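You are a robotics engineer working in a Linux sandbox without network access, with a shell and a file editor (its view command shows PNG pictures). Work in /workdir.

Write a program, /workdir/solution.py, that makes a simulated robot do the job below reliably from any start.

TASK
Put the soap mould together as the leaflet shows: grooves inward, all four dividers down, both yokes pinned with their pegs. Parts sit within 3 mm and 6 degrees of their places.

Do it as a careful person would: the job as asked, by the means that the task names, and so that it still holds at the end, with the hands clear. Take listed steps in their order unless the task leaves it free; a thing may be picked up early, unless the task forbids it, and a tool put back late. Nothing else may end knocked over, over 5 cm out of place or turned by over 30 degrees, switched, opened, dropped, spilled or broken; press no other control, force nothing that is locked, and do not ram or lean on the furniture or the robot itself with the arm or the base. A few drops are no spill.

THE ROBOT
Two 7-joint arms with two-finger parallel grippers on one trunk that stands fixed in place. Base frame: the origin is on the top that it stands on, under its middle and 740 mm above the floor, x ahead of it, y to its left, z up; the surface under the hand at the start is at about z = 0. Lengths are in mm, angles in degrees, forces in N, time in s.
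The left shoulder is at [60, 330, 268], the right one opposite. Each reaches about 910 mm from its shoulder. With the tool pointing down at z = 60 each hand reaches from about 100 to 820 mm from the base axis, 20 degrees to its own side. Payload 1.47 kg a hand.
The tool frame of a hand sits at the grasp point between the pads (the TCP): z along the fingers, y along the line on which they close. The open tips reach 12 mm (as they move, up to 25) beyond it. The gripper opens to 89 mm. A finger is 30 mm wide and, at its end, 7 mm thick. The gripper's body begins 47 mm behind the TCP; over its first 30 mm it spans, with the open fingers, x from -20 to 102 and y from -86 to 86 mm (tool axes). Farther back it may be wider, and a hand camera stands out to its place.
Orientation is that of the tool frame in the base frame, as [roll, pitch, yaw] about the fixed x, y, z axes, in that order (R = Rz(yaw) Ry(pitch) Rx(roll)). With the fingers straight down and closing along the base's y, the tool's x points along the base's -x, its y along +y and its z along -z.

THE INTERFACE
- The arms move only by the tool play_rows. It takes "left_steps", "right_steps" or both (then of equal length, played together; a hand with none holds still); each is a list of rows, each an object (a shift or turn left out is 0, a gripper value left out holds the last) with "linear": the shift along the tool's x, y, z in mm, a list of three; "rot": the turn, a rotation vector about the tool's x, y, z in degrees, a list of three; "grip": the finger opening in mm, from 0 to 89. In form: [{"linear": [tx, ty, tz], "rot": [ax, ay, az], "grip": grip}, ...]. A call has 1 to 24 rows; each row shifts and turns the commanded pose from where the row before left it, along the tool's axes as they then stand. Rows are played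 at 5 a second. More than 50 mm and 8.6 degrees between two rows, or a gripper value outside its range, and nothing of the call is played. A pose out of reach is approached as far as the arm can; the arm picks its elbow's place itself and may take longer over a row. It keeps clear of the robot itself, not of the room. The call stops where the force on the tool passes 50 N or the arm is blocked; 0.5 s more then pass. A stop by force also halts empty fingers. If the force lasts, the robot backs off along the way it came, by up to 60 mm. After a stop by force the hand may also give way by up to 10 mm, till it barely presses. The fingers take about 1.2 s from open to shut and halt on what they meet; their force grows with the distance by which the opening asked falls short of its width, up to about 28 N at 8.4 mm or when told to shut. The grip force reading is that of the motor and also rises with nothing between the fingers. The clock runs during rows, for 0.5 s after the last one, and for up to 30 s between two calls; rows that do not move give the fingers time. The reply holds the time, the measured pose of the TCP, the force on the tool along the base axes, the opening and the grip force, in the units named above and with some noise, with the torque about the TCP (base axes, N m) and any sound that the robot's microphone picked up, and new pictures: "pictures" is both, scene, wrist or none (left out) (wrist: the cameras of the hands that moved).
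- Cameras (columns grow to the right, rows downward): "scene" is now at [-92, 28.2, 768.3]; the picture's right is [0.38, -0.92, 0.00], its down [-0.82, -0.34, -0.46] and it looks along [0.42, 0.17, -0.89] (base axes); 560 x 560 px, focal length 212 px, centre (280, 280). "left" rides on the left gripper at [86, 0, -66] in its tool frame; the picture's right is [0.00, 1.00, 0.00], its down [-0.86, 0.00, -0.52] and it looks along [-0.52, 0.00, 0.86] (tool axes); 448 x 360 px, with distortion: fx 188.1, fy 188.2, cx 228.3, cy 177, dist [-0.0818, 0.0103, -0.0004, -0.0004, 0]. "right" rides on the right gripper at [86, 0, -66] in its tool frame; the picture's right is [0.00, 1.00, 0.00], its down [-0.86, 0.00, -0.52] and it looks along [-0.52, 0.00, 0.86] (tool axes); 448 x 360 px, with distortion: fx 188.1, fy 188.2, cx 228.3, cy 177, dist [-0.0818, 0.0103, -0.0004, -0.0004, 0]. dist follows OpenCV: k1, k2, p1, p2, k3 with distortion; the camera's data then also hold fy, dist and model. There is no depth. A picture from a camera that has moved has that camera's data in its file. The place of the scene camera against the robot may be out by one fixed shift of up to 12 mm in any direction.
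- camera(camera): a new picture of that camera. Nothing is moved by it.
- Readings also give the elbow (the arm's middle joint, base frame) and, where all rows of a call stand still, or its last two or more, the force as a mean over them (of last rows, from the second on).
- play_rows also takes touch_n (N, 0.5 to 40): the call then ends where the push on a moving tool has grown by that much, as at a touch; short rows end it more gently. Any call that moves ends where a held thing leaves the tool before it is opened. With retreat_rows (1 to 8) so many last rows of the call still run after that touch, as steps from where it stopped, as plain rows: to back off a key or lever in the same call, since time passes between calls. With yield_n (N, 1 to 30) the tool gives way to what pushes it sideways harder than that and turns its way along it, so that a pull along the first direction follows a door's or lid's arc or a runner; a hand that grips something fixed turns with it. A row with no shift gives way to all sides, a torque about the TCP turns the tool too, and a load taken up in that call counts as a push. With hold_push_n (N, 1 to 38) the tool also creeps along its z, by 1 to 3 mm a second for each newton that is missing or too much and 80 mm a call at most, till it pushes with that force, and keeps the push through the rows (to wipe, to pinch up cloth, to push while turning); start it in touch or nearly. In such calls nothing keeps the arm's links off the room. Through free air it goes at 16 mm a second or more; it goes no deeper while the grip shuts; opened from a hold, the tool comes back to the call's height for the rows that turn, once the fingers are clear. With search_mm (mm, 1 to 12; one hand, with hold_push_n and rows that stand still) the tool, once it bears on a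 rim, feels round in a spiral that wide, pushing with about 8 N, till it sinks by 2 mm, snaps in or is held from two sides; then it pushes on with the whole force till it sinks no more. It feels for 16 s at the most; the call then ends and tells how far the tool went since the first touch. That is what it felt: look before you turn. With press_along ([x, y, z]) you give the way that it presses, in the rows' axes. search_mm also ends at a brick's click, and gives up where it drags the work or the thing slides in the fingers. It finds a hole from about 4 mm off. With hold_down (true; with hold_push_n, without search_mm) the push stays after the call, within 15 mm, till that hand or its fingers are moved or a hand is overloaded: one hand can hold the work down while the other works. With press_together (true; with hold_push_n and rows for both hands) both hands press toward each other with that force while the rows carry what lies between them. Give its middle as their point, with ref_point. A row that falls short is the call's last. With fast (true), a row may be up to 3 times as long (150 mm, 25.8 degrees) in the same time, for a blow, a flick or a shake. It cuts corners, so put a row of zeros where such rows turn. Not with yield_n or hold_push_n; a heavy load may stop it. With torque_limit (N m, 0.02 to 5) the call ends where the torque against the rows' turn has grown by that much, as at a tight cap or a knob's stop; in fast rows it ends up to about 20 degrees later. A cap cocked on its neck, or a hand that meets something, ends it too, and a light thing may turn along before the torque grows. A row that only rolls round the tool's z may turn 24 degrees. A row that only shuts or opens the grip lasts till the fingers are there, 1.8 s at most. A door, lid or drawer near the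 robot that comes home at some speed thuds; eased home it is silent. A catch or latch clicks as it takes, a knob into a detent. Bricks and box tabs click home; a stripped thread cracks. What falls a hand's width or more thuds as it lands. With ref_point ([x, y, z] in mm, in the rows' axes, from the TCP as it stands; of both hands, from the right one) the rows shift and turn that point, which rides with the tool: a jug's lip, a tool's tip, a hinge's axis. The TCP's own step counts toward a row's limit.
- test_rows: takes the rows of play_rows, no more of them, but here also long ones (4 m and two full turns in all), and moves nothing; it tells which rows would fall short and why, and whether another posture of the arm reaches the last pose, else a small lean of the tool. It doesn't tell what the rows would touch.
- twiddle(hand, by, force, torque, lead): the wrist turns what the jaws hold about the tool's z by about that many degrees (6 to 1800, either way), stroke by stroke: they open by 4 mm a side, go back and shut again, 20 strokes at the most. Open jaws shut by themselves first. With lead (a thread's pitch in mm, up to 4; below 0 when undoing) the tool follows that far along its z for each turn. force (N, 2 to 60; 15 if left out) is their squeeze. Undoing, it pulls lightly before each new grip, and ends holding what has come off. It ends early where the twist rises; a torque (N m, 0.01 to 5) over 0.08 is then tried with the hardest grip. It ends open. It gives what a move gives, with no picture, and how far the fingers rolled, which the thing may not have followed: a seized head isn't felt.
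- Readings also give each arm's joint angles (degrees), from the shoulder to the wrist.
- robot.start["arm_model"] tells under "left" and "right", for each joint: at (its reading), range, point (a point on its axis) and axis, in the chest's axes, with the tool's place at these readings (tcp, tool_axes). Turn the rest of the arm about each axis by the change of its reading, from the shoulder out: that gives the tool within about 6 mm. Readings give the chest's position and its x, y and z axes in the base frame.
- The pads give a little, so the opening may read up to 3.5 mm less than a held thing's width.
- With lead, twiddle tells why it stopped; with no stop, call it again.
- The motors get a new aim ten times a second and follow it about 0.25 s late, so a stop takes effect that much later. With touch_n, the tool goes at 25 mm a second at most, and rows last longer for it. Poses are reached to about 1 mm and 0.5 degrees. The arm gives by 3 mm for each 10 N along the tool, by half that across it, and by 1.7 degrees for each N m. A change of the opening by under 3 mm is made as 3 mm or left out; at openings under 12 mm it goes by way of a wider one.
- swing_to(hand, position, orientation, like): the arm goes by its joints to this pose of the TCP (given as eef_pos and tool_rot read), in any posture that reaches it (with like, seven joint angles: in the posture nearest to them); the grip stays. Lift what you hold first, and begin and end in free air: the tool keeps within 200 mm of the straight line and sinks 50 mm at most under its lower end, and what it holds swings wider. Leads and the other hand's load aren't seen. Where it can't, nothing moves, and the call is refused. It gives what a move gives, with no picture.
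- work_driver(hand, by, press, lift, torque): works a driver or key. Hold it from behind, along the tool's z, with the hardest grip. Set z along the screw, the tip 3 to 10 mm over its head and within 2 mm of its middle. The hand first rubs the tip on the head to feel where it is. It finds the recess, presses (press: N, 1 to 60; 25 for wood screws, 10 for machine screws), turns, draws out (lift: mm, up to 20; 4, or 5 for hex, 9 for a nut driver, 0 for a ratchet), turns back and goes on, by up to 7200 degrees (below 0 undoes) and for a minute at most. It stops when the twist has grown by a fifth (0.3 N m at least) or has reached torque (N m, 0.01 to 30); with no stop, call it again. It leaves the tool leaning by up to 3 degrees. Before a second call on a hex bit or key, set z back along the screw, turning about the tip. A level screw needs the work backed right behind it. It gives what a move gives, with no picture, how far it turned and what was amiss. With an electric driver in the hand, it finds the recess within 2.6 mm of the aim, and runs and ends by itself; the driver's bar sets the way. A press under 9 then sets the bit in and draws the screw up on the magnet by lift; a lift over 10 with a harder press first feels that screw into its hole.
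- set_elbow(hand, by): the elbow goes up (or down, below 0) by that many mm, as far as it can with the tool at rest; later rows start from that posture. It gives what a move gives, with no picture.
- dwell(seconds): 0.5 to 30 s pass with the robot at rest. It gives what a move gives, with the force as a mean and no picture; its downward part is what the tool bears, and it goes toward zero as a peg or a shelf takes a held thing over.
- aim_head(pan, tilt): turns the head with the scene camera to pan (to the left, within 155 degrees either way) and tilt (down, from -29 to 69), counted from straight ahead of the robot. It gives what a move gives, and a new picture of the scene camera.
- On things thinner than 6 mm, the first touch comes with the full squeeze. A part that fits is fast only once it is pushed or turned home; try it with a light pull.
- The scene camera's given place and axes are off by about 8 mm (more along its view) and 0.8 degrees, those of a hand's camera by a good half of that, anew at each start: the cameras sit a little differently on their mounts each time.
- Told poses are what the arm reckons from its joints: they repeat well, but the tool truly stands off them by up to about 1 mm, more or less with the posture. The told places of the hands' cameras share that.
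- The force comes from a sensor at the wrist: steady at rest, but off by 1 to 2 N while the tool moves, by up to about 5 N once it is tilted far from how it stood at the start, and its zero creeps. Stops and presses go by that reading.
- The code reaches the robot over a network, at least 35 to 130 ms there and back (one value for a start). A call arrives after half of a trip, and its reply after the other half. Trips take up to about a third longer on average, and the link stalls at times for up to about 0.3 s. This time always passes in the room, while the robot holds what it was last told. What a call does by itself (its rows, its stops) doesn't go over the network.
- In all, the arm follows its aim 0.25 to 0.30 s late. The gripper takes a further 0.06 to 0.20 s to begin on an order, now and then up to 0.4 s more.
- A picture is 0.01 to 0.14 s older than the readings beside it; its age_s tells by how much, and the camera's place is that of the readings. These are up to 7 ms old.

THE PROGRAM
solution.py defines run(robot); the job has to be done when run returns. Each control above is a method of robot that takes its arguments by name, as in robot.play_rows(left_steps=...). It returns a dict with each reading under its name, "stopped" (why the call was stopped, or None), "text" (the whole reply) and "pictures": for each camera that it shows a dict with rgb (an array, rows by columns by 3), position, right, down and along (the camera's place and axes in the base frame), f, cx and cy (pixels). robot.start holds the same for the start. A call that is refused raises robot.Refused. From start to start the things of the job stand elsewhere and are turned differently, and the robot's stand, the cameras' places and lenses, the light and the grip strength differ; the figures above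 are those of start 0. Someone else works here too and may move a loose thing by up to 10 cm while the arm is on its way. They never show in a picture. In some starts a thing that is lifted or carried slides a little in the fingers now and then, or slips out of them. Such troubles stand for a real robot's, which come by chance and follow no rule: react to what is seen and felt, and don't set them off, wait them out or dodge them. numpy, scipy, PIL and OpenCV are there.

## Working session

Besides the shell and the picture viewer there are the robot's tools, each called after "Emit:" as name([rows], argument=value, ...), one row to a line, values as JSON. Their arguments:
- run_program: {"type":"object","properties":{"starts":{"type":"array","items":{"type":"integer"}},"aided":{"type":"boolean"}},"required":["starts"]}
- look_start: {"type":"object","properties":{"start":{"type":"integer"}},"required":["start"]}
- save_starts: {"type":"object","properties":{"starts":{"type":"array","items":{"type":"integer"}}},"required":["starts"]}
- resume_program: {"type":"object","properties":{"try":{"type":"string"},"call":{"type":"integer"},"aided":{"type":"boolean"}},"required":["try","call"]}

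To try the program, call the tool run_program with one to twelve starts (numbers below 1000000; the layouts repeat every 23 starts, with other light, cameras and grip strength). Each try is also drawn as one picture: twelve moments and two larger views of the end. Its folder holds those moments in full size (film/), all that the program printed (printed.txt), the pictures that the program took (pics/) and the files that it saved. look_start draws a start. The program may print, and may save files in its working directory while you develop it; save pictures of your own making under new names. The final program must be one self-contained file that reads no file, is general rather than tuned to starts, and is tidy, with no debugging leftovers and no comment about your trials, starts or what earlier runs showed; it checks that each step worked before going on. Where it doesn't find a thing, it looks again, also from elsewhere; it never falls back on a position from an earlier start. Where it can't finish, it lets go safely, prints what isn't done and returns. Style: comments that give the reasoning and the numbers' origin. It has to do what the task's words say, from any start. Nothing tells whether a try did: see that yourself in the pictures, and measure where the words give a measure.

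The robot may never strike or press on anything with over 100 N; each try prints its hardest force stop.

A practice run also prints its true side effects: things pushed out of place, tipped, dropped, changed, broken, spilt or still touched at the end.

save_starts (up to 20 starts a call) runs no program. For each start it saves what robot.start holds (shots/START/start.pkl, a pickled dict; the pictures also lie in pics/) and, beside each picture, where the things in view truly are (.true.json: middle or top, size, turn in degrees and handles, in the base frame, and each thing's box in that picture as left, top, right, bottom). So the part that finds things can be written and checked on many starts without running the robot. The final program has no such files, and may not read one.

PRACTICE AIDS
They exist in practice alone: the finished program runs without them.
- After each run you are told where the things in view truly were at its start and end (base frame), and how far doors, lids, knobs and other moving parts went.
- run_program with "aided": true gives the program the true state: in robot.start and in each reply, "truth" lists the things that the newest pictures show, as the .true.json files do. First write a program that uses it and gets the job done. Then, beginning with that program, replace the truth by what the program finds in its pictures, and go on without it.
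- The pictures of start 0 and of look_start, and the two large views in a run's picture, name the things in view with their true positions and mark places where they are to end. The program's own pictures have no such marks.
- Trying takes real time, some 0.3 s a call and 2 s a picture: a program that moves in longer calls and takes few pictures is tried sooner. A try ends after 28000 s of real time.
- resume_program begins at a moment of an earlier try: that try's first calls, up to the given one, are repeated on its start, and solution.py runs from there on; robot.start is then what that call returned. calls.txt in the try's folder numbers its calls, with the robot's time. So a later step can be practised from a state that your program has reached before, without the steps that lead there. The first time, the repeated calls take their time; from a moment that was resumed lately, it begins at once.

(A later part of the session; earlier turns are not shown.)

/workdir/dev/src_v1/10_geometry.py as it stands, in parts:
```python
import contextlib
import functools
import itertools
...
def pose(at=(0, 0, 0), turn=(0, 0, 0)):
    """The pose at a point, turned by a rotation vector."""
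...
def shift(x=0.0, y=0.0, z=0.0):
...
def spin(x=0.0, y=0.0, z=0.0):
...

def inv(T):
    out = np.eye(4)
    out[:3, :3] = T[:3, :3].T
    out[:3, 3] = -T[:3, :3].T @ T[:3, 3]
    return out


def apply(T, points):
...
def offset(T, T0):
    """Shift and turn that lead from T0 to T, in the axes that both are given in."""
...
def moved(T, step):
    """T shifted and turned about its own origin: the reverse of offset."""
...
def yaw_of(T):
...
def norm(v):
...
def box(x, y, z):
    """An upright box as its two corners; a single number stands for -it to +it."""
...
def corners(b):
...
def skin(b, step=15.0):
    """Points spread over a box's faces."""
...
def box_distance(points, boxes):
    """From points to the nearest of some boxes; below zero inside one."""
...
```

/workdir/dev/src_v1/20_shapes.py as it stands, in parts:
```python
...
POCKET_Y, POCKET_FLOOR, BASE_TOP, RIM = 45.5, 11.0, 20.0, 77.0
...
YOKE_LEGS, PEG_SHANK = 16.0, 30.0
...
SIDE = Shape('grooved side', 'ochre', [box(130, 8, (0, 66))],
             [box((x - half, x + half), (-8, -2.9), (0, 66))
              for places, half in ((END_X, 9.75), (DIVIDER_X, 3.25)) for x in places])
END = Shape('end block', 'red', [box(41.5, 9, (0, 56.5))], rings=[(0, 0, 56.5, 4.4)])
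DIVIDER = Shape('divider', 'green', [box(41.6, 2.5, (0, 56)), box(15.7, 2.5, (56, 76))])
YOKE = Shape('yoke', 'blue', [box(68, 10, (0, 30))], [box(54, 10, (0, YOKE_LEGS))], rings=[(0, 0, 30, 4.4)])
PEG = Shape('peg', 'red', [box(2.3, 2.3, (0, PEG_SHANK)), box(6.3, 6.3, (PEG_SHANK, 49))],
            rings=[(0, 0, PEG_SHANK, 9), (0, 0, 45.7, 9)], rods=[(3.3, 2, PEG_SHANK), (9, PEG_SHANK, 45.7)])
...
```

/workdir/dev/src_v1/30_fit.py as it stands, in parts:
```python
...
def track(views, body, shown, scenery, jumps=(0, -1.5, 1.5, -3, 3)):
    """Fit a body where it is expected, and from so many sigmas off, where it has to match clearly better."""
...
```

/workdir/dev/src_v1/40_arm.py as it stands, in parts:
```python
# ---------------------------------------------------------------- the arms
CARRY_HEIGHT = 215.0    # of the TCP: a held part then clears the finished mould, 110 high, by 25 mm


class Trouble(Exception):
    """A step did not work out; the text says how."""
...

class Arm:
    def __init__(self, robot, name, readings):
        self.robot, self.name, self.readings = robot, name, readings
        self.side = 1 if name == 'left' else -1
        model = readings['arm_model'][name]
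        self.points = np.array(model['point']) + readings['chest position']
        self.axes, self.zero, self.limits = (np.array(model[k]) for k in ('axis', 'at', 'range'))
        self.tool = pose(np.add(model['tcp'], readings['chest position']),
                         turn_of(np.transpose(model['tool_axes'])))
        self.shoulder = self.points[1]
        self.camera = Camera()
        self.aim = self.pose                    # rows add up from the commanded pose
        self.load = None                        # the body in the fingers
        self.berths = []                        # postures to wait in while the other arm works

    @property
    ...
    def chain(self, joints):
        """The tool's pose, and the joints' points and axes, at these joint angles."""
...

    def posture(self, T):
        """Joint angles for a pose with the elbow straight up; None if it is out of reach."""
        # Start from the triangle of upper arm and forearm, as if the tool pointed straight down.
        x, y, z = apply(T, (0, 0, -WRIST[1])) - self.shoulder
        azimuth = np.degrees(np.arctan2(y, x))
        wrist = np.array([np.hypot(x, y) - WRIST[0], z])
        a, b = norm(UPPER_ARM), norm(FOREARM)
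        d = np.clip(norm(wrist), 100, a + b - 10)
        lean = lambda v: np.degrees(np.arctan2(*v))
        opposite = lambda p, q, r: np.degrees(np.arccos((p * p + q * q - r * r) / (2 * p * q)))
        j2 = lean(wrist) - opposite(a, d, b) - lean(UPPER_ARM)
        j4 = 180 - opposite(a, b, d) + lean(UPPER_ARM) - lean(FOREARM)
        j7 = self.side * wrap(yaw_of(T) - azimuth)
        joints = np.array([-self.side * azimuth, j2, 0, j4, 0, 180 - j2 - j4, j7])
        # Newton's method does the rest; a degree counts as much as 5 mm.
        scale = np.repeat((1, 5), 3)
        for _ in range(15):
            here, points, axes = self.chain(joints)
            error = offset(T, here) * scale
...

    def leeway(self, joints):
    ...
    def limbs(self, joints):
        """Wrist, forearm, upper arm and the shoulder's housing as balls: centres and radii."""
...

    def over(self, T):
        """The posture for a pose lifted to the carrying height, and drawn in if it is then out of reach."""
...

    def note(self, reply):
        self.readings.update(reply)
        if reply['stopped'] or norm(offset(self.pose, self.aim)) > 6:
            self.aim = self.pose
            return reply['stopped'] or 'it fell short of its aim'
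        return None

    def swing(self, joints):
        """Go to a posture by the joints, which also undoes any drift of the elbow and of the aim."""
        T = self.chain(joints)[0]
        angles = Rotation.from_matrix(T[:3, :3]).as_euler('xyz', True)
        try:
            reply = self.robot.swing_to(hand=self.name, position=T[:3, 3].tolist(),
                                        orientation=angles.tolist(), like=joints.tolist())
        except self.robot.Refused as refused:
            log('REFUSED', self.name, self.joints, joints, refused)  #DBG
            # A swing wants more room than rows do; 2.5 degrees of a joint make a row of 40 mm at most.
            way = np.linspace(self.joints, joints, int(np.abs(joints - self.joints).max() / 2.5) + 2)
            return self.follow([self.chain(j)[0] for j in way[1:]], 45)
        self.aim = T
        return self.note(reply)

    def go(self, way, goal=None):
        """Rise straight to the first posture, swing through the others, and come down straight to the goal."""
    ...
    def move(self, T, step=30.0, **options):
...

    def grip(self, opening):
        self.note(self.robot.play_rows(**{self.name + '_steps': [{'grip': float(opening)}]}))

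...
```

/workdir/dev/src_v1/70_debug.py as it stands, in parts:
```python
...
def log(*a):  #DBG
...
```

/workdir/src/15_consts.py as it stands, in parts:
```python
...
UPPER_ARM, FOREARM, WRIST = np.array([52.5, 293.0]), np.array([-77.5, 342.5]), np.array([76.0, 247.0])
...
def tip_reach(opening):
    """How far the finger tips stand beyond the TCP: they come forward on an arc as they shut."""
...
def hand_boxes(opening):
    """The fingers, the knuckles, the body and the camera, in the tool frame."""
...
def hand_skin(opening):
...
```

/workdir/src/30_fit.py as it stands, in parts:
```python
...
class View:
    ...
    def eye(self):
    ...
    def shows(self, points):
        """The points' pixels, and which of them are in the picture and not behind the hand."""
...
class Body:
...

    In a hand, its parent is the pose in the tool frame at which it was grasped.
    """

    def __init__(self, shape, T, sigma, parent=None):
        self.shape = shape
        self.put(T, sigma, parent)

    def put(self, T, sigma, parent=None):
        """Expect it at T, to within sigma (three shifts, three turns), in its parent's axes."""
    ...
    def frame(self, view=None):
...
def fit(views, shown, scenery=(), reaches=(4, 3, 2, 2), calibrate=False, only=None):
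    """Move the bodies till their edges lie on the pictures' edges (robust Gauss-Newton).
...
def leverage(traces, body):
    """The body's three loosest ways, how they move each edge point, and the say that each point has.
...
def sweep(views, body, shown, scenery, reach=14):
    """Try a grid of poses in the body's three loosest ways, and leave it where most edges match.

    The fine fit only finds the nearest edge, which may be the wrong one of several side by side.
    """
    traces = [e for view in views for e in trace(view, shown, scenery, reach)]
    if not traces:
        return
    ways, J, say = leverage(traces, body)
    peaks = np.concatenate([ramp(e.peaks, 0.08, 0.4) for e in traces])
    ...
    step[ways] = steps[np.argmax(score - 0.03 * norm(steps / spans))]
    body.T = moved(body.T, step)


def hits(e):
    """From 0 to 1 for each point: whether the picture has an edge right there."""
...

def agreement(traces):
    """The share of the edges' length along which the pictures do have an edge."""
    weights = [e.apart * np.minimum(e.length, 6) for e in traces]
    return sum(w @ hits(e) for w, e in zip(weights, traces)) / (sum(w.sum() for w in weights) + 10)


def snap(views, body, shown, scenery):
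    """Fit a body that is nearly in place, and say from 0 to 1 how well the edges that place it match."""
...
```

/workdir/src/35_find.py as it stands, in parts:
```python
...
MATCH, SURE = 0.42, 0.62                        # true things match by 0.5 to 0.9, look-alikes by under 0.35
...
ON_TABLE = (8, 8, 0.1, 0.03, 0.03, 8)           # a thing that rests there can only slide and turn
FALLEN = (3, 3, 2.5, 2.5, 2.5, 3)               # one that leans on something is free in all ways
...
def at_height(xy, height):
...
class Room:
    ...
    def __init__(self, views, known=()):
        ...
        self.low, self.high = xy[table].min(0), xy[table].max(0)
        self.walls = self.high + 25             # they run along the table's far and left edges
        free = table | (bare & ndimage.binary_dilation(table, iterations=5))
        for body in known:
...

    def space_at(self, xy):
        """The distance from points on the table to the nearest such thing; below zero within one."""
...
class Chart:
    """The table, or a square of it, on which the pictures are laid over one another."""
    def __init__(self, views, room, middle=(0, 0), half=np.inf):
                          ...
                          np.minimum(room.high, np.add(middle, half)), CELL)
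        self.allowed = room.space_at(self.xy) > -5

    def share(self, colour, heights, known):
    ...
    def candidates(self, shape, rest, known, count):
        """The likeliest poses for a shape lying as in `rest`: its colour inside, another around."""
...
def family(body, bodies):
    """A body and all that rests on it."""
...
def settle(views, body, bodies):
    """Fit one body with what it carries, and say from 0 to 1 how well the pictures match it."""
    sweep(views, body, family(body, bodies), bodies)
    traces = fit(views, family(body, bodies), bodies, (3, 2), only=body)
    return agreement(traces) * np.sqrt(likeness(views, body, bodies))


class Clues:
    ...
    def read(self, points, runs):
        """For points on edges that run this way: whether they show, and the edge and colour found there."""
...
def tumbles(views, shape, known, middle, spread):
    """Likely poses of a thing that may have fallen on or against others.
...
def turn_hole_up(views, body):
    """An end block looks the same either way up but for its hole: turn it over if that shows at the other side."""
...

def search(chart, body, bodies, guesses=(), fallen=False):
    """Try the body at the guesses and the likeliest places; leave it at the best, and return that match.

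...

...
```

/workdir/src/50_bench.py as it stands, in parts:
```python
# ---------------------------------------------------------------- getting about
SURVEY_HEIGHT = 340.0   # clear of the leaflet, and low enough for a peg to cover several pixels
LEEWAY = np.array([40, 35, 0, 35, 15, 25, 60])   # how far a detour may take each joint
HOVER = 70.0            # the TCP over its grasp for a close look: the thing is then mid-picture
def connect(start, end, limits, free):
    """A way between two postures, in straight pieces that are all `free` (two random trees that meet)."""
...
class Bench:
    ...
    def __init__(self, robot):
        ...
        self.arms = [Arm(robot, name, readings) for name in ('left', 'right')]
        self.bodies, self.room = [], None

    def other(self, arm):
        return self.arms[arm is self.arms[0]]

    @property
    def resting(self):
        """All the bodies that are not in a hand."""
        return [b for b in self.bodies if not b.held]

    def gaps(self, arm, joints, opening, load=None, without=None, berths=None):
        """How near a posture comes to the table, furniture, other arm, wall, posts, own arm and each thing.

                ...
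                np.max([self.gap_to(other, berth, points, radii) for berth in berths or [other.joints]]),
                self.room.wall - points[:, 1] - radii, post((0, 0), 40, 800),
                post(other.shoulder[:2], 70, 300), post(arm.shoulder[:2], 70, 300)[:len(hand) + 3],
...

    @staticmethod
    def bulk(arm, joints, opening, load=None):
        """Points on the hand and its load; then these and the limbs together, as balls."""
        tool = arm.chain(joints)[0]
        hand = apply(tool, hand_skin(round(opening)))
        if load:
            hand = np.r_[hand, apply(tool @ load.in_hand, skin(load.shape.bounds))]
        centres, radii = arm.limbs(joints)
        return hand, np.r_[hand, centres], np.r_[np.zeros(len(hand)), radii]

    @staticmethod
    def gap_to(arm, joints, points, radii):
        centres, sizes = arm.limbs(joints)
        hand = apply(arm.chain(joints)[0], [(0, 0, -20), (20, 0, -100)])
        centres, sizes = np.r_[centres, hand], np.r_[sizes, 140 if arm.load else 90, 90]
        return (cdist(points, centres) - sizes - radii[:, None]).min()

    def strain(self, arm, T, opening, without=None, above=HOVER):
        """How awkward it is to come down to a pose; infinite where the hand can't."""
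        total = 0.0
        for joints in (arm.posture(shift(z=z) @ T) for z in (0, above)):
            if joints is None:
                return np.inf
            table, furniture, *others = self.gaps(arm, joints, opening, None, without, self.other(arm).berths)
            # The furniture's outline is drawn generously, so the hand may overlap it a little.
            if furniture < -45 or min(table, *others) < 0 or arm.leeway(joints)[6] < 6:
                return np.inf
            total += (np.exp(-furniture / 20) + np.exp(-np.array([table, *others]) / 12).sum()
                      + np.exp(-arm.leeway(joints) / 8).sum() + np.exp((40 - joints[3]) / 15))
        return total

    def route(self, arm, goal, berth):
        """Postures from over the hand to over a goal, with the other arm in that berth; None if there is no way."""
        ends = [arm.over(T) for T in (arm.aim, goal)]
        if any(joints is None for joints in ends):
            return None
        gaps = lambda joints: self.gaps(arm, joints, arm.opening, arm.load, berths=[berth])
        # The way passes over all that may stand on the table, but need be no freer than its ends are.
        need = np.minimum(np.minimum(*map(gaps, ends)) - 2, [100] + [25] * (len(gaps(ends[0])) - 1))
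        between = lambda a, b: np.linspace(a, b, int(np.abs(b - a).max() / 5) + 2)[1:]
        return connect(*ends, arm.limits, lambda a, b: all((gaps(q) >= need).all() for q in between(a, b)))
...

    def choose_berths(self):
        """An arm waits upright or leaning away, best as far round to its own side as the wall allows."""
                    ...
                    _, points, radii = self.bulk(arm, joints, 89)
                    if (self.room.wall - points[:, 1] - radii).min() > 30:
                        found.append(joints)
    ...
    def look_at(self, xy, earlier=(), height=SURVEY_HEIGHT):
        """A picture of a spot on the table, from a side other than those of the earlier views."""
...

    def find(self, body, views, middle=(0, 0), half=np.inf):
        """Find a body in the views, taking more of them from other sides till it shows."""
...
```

```bash
cd /workdir; python - <<'E'
def sub(f,a,b):
    s=open(f).read(); assert s.count(a)==1,(f,a,s.count(a)); open(f,'w').write(s.replace(a,b))
f='src/10_geometry.py'
sub(f,"import contextlib\n","import collections\nimport contextlib\n")
sub(f,'''def inv(T):''','''def frame(at, y, up):
    """The pose at a point with this y axis, and its z axis as near to `up` as can be."""
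    x = np.cross(y, up)
    T = pose(at)
    T[:3, :3] = np.transpose([v / norm(v) for v in (x, y, np.cross(x, y))])
    return T


def inv(T):''')

f='src/30_fit.py'
sub(f,'''        self.shape = shape
        self.put(T, sigma, parent)
''','''        self.shape = shape
        self.lost = False                       # whether it has to be looked for anew
        self.put(T, sigma, parent)
''')
sub(f,'''    In a hand, its parent is the pose in the tool frame at which it was grasped.
''','''    In a hand, its parent is its pose in the tool frame when the fingers shut.
''')
sub(f,'''    @property
    def held(self):''','''    @property
    def middle(self):
        return apply(self.world(), self.shape.bounds.mean(0))

    @property
    def held(self):''')
sub(f,'''def agreement(traces):
    """The share of the edges' length along which the pictures do have an edge."""
    weights = [e.apart * np.minimum(e.length, 6) for e in traces]
    return sum(w @ hits(e) for w, e in zip(weights, traces)) / (sum(w.sum() for w in weights) + 10)
''','''def agreement(traces, unseen=0.0):
    """The share of the edges' length along which the pictures do have an edge; `unseen` if none shows."""
    weights = [e.apart * np.minimum(e.length, 6) for e in traces]
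    return (sum(w @ hits(e) for w, e in zip(weights, traces)) + 10 * unseen) / (sum(w.sum() for w in weights) + 10)
''')
s=open(f).read()
s=s[:s.index('def snap(')]+'''def track(views, body, shown, scenery, starts, allowed=lambda T: True):
    """Fit a body from several starts; a later one has to match clearly better than an earlier one.

    Returns how well the edges that place the body match, from 0 to 1.
    """
    best = -1.0, body.T
    for body.T in starts:
        traces = fit(views, shown, scenery, (3, 2), only=body)
        match = leverage(traces, body)[2] @ np.concatenate([hits(e) for e in traces]) if traces else 0.0
        if match > best[0] + 0.04 and allowed(body.T):
            best = match, body.T
    match, body.T = best
    return match
'''
open(f,'w').write(s)
sub(f,'''    """Try a grid of poses in the body's three loosest ways, and leave it where most edges match.
''','''    """Try a grid of poses in the body's three loosest ways; returns the one at which most edges match.
''')
sub(f,'''    if not traces:
        return
    ways''','''    if not traces:
        return body.T
    ways''')
sub(f,"    body.T = moved(body.T, step)\n","    return moved(body.T, step)\n")

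f='src/35_find.py'
sub(f,"    sweep(views, body, family(body, bodies), bodies)\n","    body.T = sweep(views, body, family(body, bodies), bodies)\n")
sub(f,'''        self.walls = self.high + 25             # they run along the table's far and left edges
''','''        # Walls run 25 mm beyond the far and left edges. The far one can pass for table, which is 840 deep.
        self.high[0] = min(self.high[0], self.low[0] + 840)
        self.walls = self.high + 25
''')
sub(f,'''        self.allowed = room.space_at(self.xy) > -5
''','''        # The leaflet shows look-alikes of all the parts; only close views tell them from things at its foot.
        self.allowed = room.space_at(self.xy) > (-5 if half == np.inf else -30)
''')
s=open(f).read()
s=s[:s.index('def search(')]+'''def search(chart, body, bodies, guesses, rests, slanting=False):
    """Try the body at the guesses and the likeliest places; leave it at the best, and return that match.

    Where it may be `slanting` and none of these is convincing, it is tried in all ways.
    """
    shape, others = body.shape, [b for b in bodies if b.root is not body]
    best = [-1.0, body.T]

    def attempt(poses, sigma, lead):
        bar = best[0] + lead
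        for T in poses:
            body.put(T, sigma)
            match = settle(chart.views, body, bodies)
            if match > max(bar, best[0]):
                best[:] = match, body.T

    attempt(guesses, ON_TABLE, 0)
    for rest in rests:
        attempt(chart.candidates(shape, rest, others, min(3, len(chart.views))), ON_TABLE, 0.04)
    if slanting and best[0] < SURE:
        at = apply(best[1], shape.bounds.mean(0))
        attempt([pose(at, (0, 0, yaw)) @ shift(*-at) @ best[1] for yaw in range(24, 360, 24)], ON_TABLE, 0)
    if slanting and best[0] < SURE:
        middle = chart.middle if chart.half < np.inf else at[:2]
        # The nearest views do; with more freedom a wrong pose fits better too, so it has to lead clearly.
        near = sorted(chart.views, key=lambda v: norm(v.eye[:2, 3] - middle) - 500 * v.shows([(*middle, 0)])[1][0])
        attempt(tumbles(near[:5], shape, others, middle, 60), FALLEN, 0.05)
    body.put(best[1], ON_TABLE)
    return best[0]
'''
open(f,'w').write(s)

f='src/40_arm.py'
sub(f,'''CARRY_HEIGHT = 215.0    # of the TCP: a held part then clears the finished mould, 110 high, by 25 mm


''','')
sub(f,'''        self.load = None                        # the body in the fingers
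        self.berths = []                        # postures to wait in while the other arm works
''','''        self.load = self.grasp = None           # the body in the fingers, and how it was taken
        self.misses = 0                         # how often that has failed to go into its place
        self.berths = []                        # postures to wait in while the other arm works
        self.grudges = []                       # tool poses that did not work out
''')
sub(f,'''    def posture(self, T):
        """Joint angles for a pose with the elbow straight up; None if it is out of reach."""
        # Start from the triangle of upper arm and forearm, as if the tool pointed straight down.
''','''    def rough_posture(self, T):
        """Joint angles from the triangle of upper arm and forearm, as if the tool pointed straight down."""
''')
sub(f,'''        joints = np.array([-self.side * azimuth, j2, 0, j4, 0, 180 - j2 - j4, j7])
        # Newton's method does the rest; a degree counts as much as 5 mm.
        scale = np.repeat((1, 5), 3)
''','''        return np.array([-self.side * azimuth, j2, 0, j4, 0, 180 - j2 - j4, j7])

    def posture(self, T, like=None):
        """Joint angles for a pose, with the elbow straight up or as in `like`; None if it is out of reach."""
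        joints = self.rough_posture(T) if like is None else like
        # Newton's method; a degree counts as much as 5 mm.
        scale = np.repeat((1, 5), 3)
''')
s=open(f).read()
a=s.index('    def over(self, T):');b=s.index('    def swing(self, joints):')
s=s[:a]+'''    def note(self, reply):
        """Take in a reply. Returns why the call was stopped, if it was."""
        self.readings.update(reply)
        stopped = reply['stopped']
        if stopped or norm(offset(self.pose, self.aim)) > 6:
            self.aim, stopped = self.pose, stopped or 'it fell short of its aim'
        # The pads give by 3.5 mm at most, so any narrower opening has nothing in it.
        if self.load and self.opening < self.grasp.width - 3.6:
            part = self.unload()
            part.lost = True
            raise Trouble(f'the {part.shape.name} has slipped out of the fingers')
        return stopped

    def unload(self):
        """Count the held part as standing where it is now, and return it."""
        part, self.load = self.load, None
        part.put(self.pose @ part.in_hand, ON_TABLE)
        return part

'''+s[b:]
open(f,'w').write(s)
sub(f,'''    def grip(self, opening):''','''    def back(self, by, step=30.0):
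        """Draw the fingers out along the way that they point."""
        return self.move(self.aim @ shift(z=-by), step)

    def grip(self, opening):''')
sub(f,'''class Arm:
''','''def above(T, by):
    """A tool pose raised along the pads' plane, as steeply as that allows."""
    return shift(*by * frame((0, 0, 0), T[:3, 1], (0, 0, 1))[:3, 2]) @ T


class Arm:
''')

f='src/50_bench.py'
sub(f,"SURVEY_HEIGHT = 340.0 ","CARRY_HEIGHT = 215.0    # of the TCP: a held part then clears the finished mould, 110 high, by 25 mm\nSURVEY_HEIGHT = 340.0 ")
sub(f,'''        self.bodies, self.room = [], None
''','''        self.bodies, self.room = [], None
        self.strains = {}                       # those worked out for the plan in hand
''')
sub(f,"self.room.wall - points[:, 1] - radii, post","self.room.walls - points[:, :2] - radii[:, None], post")
sub(f,"(self.room.wall - points[:, 1] - radii).min()","(self.room.walls - points[:, :2] - radii[:, None]).min()")
sub(f,"other arm, wall, posts","other arm, walls, posts")
s=open(f).read()
a=s.index('    @staticmethod\n    def gap_to');b=s.index('    def choose_berths')
s=s[:a]+'''    @staticmethod
    def gap_to(arm, joints, points, radii):
        """From balls to an arm in a posture, with the 15 mm more that the robot keeps from its housing."""
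        centres, sizes = arm.limbs(joints)
        sizes[-2:] += 15
        load = apply(arm.load.in_hand, skin(arm.load.shape.bounds, 40)) if arm.load else np.zeros((0, 3))
        hand = apply(arm.chain(joints)[0], [(0, 0, -20), (20, 0, -100), *load])
        centres, sizes = np.r_[centres, hand], np.r_[sizes, 90, 90, np.full(len(load), 20)]
        return (cdist(points, centres) - sizes - radii[:, None]).min()

    def over(self, arm, T, berths, like=None):
        """The posture for a pose lifted to the carrying height; None if there is none.

        The hand is drawn in if it is then out of reach, or away if it is too near the other arm.
        """
        other = self.other(arm)
        inward, away = arm.shoulder[:2] - T[:2, 3], T[:2, 3] - other.shoulder[:2]
        steps = [inward * share for share in (0, 0.04, 0.08, 0.12, 0.16)] + [away / norm(away) * d for d in (25, 50, 80)]
        best = -np.inf, None
        for step in steps:
            joints = arm.posture(shift(*step, max(0, CARRY_HEIGHT - T[2, 3])) @ T, like)
            if joints is not None:
                gap = max(self.gap_to(other, berth, *self.bulk(arm, joints, 40)[1:]) for berth in berths)
                if gap > 8:
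                    return joints
                best = max(best, (gap, joints), key=lambda b: b[0])
        return best[1]

    def strain(self, arm, T, opening, without=None, rise=HOVER):
        """How awkward it is to come down to a pose; infinite where the hand can't."""
        key = arm, opening, without, rise, (np.round(T, 2) + 0.0).tobytes()
        if key in self.strains:
            return self.strains[key]
        self.strains[key], berths = np.inf, self.other(arm).berths
        total = sum(8 * np.exp(-norm(offset(T, grudge)) / 25) for grudge in arm.grudges)
        for z in (0, rise, None):
            joints = self.over(arm, T, berths) if z is None else arm.posture(shift(z=z) @ T)
            if joints is None:
                return np.inf
            table, furniture, *others = self.gaps(arm, joints, opening, None, without, berths)
            # The furniture's outline is drawn generously, so the hand may overlap it a little.
            if furniture < -45 or min(table, *others) < 0 or arm.leeway(joints)[6] < 6:
                return np.inf
            if z is not None:
                total += (np.exp(-furniture / 20) + np.exp(-np.array([table, *others]) / 12).sum()
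                          + np.exp(-arm.leeway(joints) / 8).sum() + np.exp((40 - joints[3]) / 15))
        self.strains[key] = total
        return total

    def route(self, arm, goal, berth):
        """Postures from over the hand to over a goal, with the other arm in that berth; None if there is no way."""
        start, end = self.over(arm, arm.aim, [berth], arm.joints), self.over(arm, goal, [berth])
        if end is None:
            return None
        start = arm.joints if start is None else start
        gaps = lambda joints: self.gaps(arm, joints, arm.opening, arm.load, berths=[berth])
        # The way passes over all that may stand on the table, but need be no freer than its ends are.
        need = np.minimum(np.minimum(gaps(start), gaps(end)) - 2, [100] + [25] * (len(gaps(end)) - 1))
        between = lambda a, b: np.linspace(a, b, int(np.abs(b - a).max() / 5) + 2)[1:]
        return connect(start, end, arm.limits, lambda a, b: all((gaps(q) >= need).all() for q in between(a, b)))

    def travel(self, arm, goal, later=()):
        """Take the hand to a pose in free air, with the other arm out of its way there and at later poses."""
        other = self.other(arm)
        postures = [arm.posture(T) for T in (goal, *later)] + [self.over(arm, goal, other.berths)]
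        bulks = [self.bulk(arm, joints, arm.opening)[1:] for joints in postures if joints is not None]
        there = lambda berth: np.abs(other.joints - berth).max() < 5
        room = lambda berth: min(70, *(self.gap_to(other, berth, *bulk) for bulk in bulks))
        for berth in sorted(other.berths, key=lambda b: -room(b) - 25 * there(b))[:4] if bulks else ():
            way = room(berth) > -10 and self.route(arm, goal, berth)
            aside = way and not there(berth) and self.route(other, other.chain(berth)[0], arm.joints)
            if aside:
                other.go(aside)
            if way and (aside or there(berth)):
                return arm.go(way, goal)
        log('NOWAY', arm.name, arm.joints, other.joints, postures[0], np.array([room(b) for b in other.berths if bulks]))  #DBG
        raise Trouble(f'the {arm.name} arm has no free way')

    def space(self, xy, without):
        """From points on the table to its edge, the posts, or the nearest thing on it."""
        gaps = [self.room.space_at(xy), np.minimum(xy - self.room.low, self.room.high - xy).min(1), norm(xy) - 80]
        gaps += [norm(xy - arm.shoulder[:2]) - 120 for arm in self.arms]
        gaps += [box_distance(apply(inv(b.world()), at_height(xy, 5)), b.shape.hull)
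                 for b in self.resting if b is not without and b.parent is None]
        return np.min(gaps, 0)

'''+s[b:]
s=s[:s.index('    def find(')]+'''    def find(self, body, views, guesses=(), near=None):
        """Find a body in the views, first near a spot if one is given; take more views till it shows."""
        table = [(x, y) for y in np.linspace(self.room.low[1] + 200, self.room.high[1] - 200, 4) for x in (150, 380)]
        for attempt in range(8):
            local = near is not None and attempt < 3
            chart = Chart(views, self.room, near, 200 + body.shape.size[0] / 3) if local else Chart(views, self.room)
            slanting = len(body.shape.rests) > 1 and (local or attempt > 1)
            match = search(chart, body, self.resting, guesses, body.shape.rests, slanting) if views else 0.0
            turn_hole_up(views, body)
            log('find', body.shape.name, float(match), body.T[:3, 3], yaw_of(body.T), body.T[2, :3], len(views))  #DBG
            if match > (SURE if local and attempt == 0 else MATCH):
                body.lost = False
                return True
            # A poor match is often the right thing half hidden, so that gets a closer look first.
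            if match > MATCH / 3 and attempt % 2 == 0:
                guesses, spots, height = [*guesses, body.T], [body.middle[:2]] * 2, CLOSE_HEIGHT
            elif local:
                spots, height = near + corners(box(90, 90, 0))[::2, :2], CLOSE_HEIGHT
            else:
                spots, height = table, SURVEY_HEIGHT
            for xy in spots:
                views += self.look_at(xy, views, height)
        return False
'''
s=s.replace("LEEWAY = np.array","CLOSE_HEIGHT = 240.0    # for a closer look, with the finger tips still well over the mould\nLEEWAY = np.array")
open(f,'w').write(s)
E
cat > src/55_grasps.py <<'E'


# ---------------------------------------------------------------- ways to hold a part
# For each kind of part: the width that the fingers take, how far down its top they reach,
# how far from its middle they may do so, and how far above its seat it first meets the mould.
WIDTH = {SIDE: 16, END: 18, DIVIDER: 5, YOKE: 20, PEG: 18}
REACH = {SIDE: 26, END: 24, DIVIDER: 24, YOKE: 12.5, PEG: 17}
OFF_CENTRE = {SIDE: (0, -39, 39, -78, 78), END: (0, -22, 22), DIVIDER: (0,), YOKE: (0, -33, 33), PEG: (0,)}
ENTRY = {SIDE: BASE_TOP - POCKET_FLOOR, END: RIM - BASE_TOP, DIVIDER: RIM - BASE_TOP, YOKE: YOKE_LEGS, PEG: PEG_SHANK}
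# The blocks by which a part can be picked up however it lies, and the axes across which.
# Pads touch a round piece only along its middle.
HANDLES = {SIDE: [(SIDE.bounds, (1, 2))], END: [(END.bounds, (0, 1, 2))],
           DIVIDER: [(DIVIDER.hull[0], (0, 1)), (box(15, 2.5, (0, 76)), (2,))],
           YOKE: [(box(50, 10, (YOKE_LEGS, 30)), (1, 2))],
           PEG: [(box(2, 9, (PEG_SHANK, 46)), (1,)), (box(2, 3.3, (0, 20)), (1,))]}


class Grasp(collections.namedtuple('Grasp', 'cost T width seats')):
    """The tool's pose in a part's frame; it `seats` the part if the fingers can stay on all the way in."""

    @property
    def opening(self):
        return min(89, round(self.width) + 18)


def twins(shape):
    """The turns that leave a part looking the same."""
    if shape is SIDE:
        return [np.eye(4), shift(z=SIDE.size[2]) @ spin(y=180)]
    return [spin(z=a) for a in range(0, 360, 15 if shape is PEG else 180)]


@functools.cache
def seating_grasps(shape):
    """Ways to take a part from its top, across its thickness.

    Beside an arm's foot the hand has no room over the part's middle: it may then take it nearer
    an end, and lean in the part's plane.
    """
    found = []
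    for twin, heading, lean, along in itertools.product(
            twins(shape), (0, 180) if shape is SIDE else (0,), (0, -15, 15, -30, 30), OFF_CENTRE[shape]):
        # The finger's lowest corner goes equally deep at any lean, and nearer the middle as it leans.
        corner = np.copysign(15, lean)
        T = (twin @ pose((along, 0, shape.size[2] - REACH[shape]), (0, 0, heading)) @ shift(-corner * (1 - abs(lean) / 45))
             @ spin(y=180 - lean) @ shift(-corner, 0, -tip_reach(WIDTH[shape])))
        camera = apply(T, (104, 0, -47))
        if box_distance(camera[None], shape.hull)[0] > 10:
            found.append(Grasp((lean / 12) ** 2 + (12 * along / shape.size[0]) ** 2 / 2, T, WIDTH[shape], True))
    return sorted(found, key=lambda g: g.cost)


def lifting_grasps(part, others):
    """Ways to pick a part up however it lies, with the fingers as deep as the things round it allow."""
    shape, world, found = part.shape, part.world(), []
    near = [(inv(b.world()), b.shape.boxes if b is part else b.shape.hull) for b in others
            if norm(b.middle - part.middle) < (norm(b.shape.size) + norm(shape.size)) / 2 + 30]
    turns = [world]
    if shape is PEG:
        level = world @ spin(z=np.degrees(np.arctan2(world[2, 1], world[2, 0])))
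        turns = [level @ spin(z=a) for a in range(0, 180, 30 if abs(world[2, 2]) > 0.9 else 180)]
    for T, (block, axis) in itertools.product(turns, [(b, k) for b, axes in HANDLES[shape] for k in axes]):
        if abs(T[2, axis]) > 0.6:
            continue
        middle, width = frame(apply(T, block.mean(0)), T[:3, axis], (0, 0, 1)), np.ptp(block[:, axis])
        half, _, top = apply(inv(middle) @ T, corners(block)).max(0)
        opening = Grasp(0, None, width, False).opening
        # What the finger tips sweep as they shut, and the rest of the hand.
        swept = [skin(box(15, (s * (width / 2 + 1.5), s * (opening / 2 + 7)), tip_reach(width) - np.array([25, 0])), 5)
                 for s in (1, -1)]
        hand = np.concatenate([*swept, hand_skin(opening)])
        depths = np.arange(8, -0.4 * top, -0.5)[:25]
        for heading, lean, along in itertools.product(
                (0, 180), range(-45, 46, 15), {max(0, half - 15) * k for k in (0, -0.5, 0.5, -1, 1)}):
            tools = [middle @ pose((along, 0, -depth), (0, 0, heading)) @ spin(y=180 - lean) @ shift(z=-tip_reach(width))
                     for depth in depths]
            for depth, tool in zip(depths, tools):
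                points = apply(tool, hand)
                if points[:, 2].min() > 1 and all(box_distance(apply(back, points), b).min() > 1 for back, b in near):
                    cost = 3 + (lean / 20) ** 2 + (8 * along / norm(shape.size)) ** 2 + (8 - depth) / 4
                    found.append(Grasp(cost, inv(world) @ tool, width, False))
                    break
    return sorted(found, key=lambda g: g.cost)


def hands_apart(giver, taker):
    """How near two hands on one part come to each other, as the one comes and the other goes."""
    gaps = []
    for a, b in ((giver, taker), (taker, giver)):
        points = np.concatenate([hand_skin(a.opening) - (0, 0, back) for back in (0, 20, 45, 70)])
        gaps += [box_distance(apply(inv(b.T) @ a.T, points), hand_boxes(opening)).min() for opening in (b.width, b.opening)]
    return min(gaps)


def meetings(giver, taker, side):
    """Poses of a part in mid-air before the trunk, at which two hands on it come from their own sides."""
    tips, wrists = (np.array([apply(g.T, (0, 0, -back)) for g in (giver, taker)]) for back in (0, WRIST[1]))
    between = frame(tips.mean(0), side * (wrists[0] - wrists[1]), (wrists - tips).mean(0) + 5 * giver.T[:3, 0])
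    for tilt, at in itertools.product((0, -25, 25, -50, 50, -90, 90, 180),
                                      ((330, 0, 280), (330, 100, 280), (330, -100, 280), (400, 0, 330))):
        yield pose(at, (0, tilt, 0)) @ inv(between)


def way_in(shape, end, face):
    """A part's way into the mould, as poses about its seat, with one lower corner leading.

    A pocket has less play than the arm has scatter. So a side's corner dips in well clear of the
    walls and is drawn against the long one and then the short one, which nudges the loose base into
    line. Block and divider enter one groove and lean on that side a little till the other end is in.
    """
    # The corner's way in from the end wall, in from the long wall and down from the rim; pitch; roll.
    if shape is SIDE:
        stages = [(3, 1.2, -3, 3, 7), (3, 1.2, 2.5, 3, 7), (3, -1.1, 2.7, 3, 7), (3, -0.4, 7, 3, 0),
                  (-2, -0.2, 7, 3, 0), (-1.9, -0.2, 7.5, 1, 0), (-1.7, -0.2, 7.5, 0, 0)]
    elif shape in (END, DIVIDER):
        stages = [(2, 0, -4, 6, 0), (2, 0, 4, 6, 0), (-2, 0, 4.5, 6, 0), (-2, 0, 6, 0, 0), (0, 0, 9, 0, 0)]
    else:
        stages = [(0, 0, -4, 0, 0), (0, 0, 6, 0, 0)]
    corner = shape.bounds[1] * (end, face, 0)
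    return [pose(corner + (-end * x, -face * y, ENTRY[shape] - depth)) @ spin(y=end * pitch)
            @ spin(x=-face * roll) @ shift(*-corner) for x, y, depth, pitch, roll in stages]


def apart(shape, A, B):
    """How far a part's ends lie apart between two poses of it."""
    points = corners(shape.bounds) * ((0, 0, 1) if shape is PEG else 1)
    return norm(apply(A, points) - apply(B, points)).max()
E
```

```text
(no output)
```

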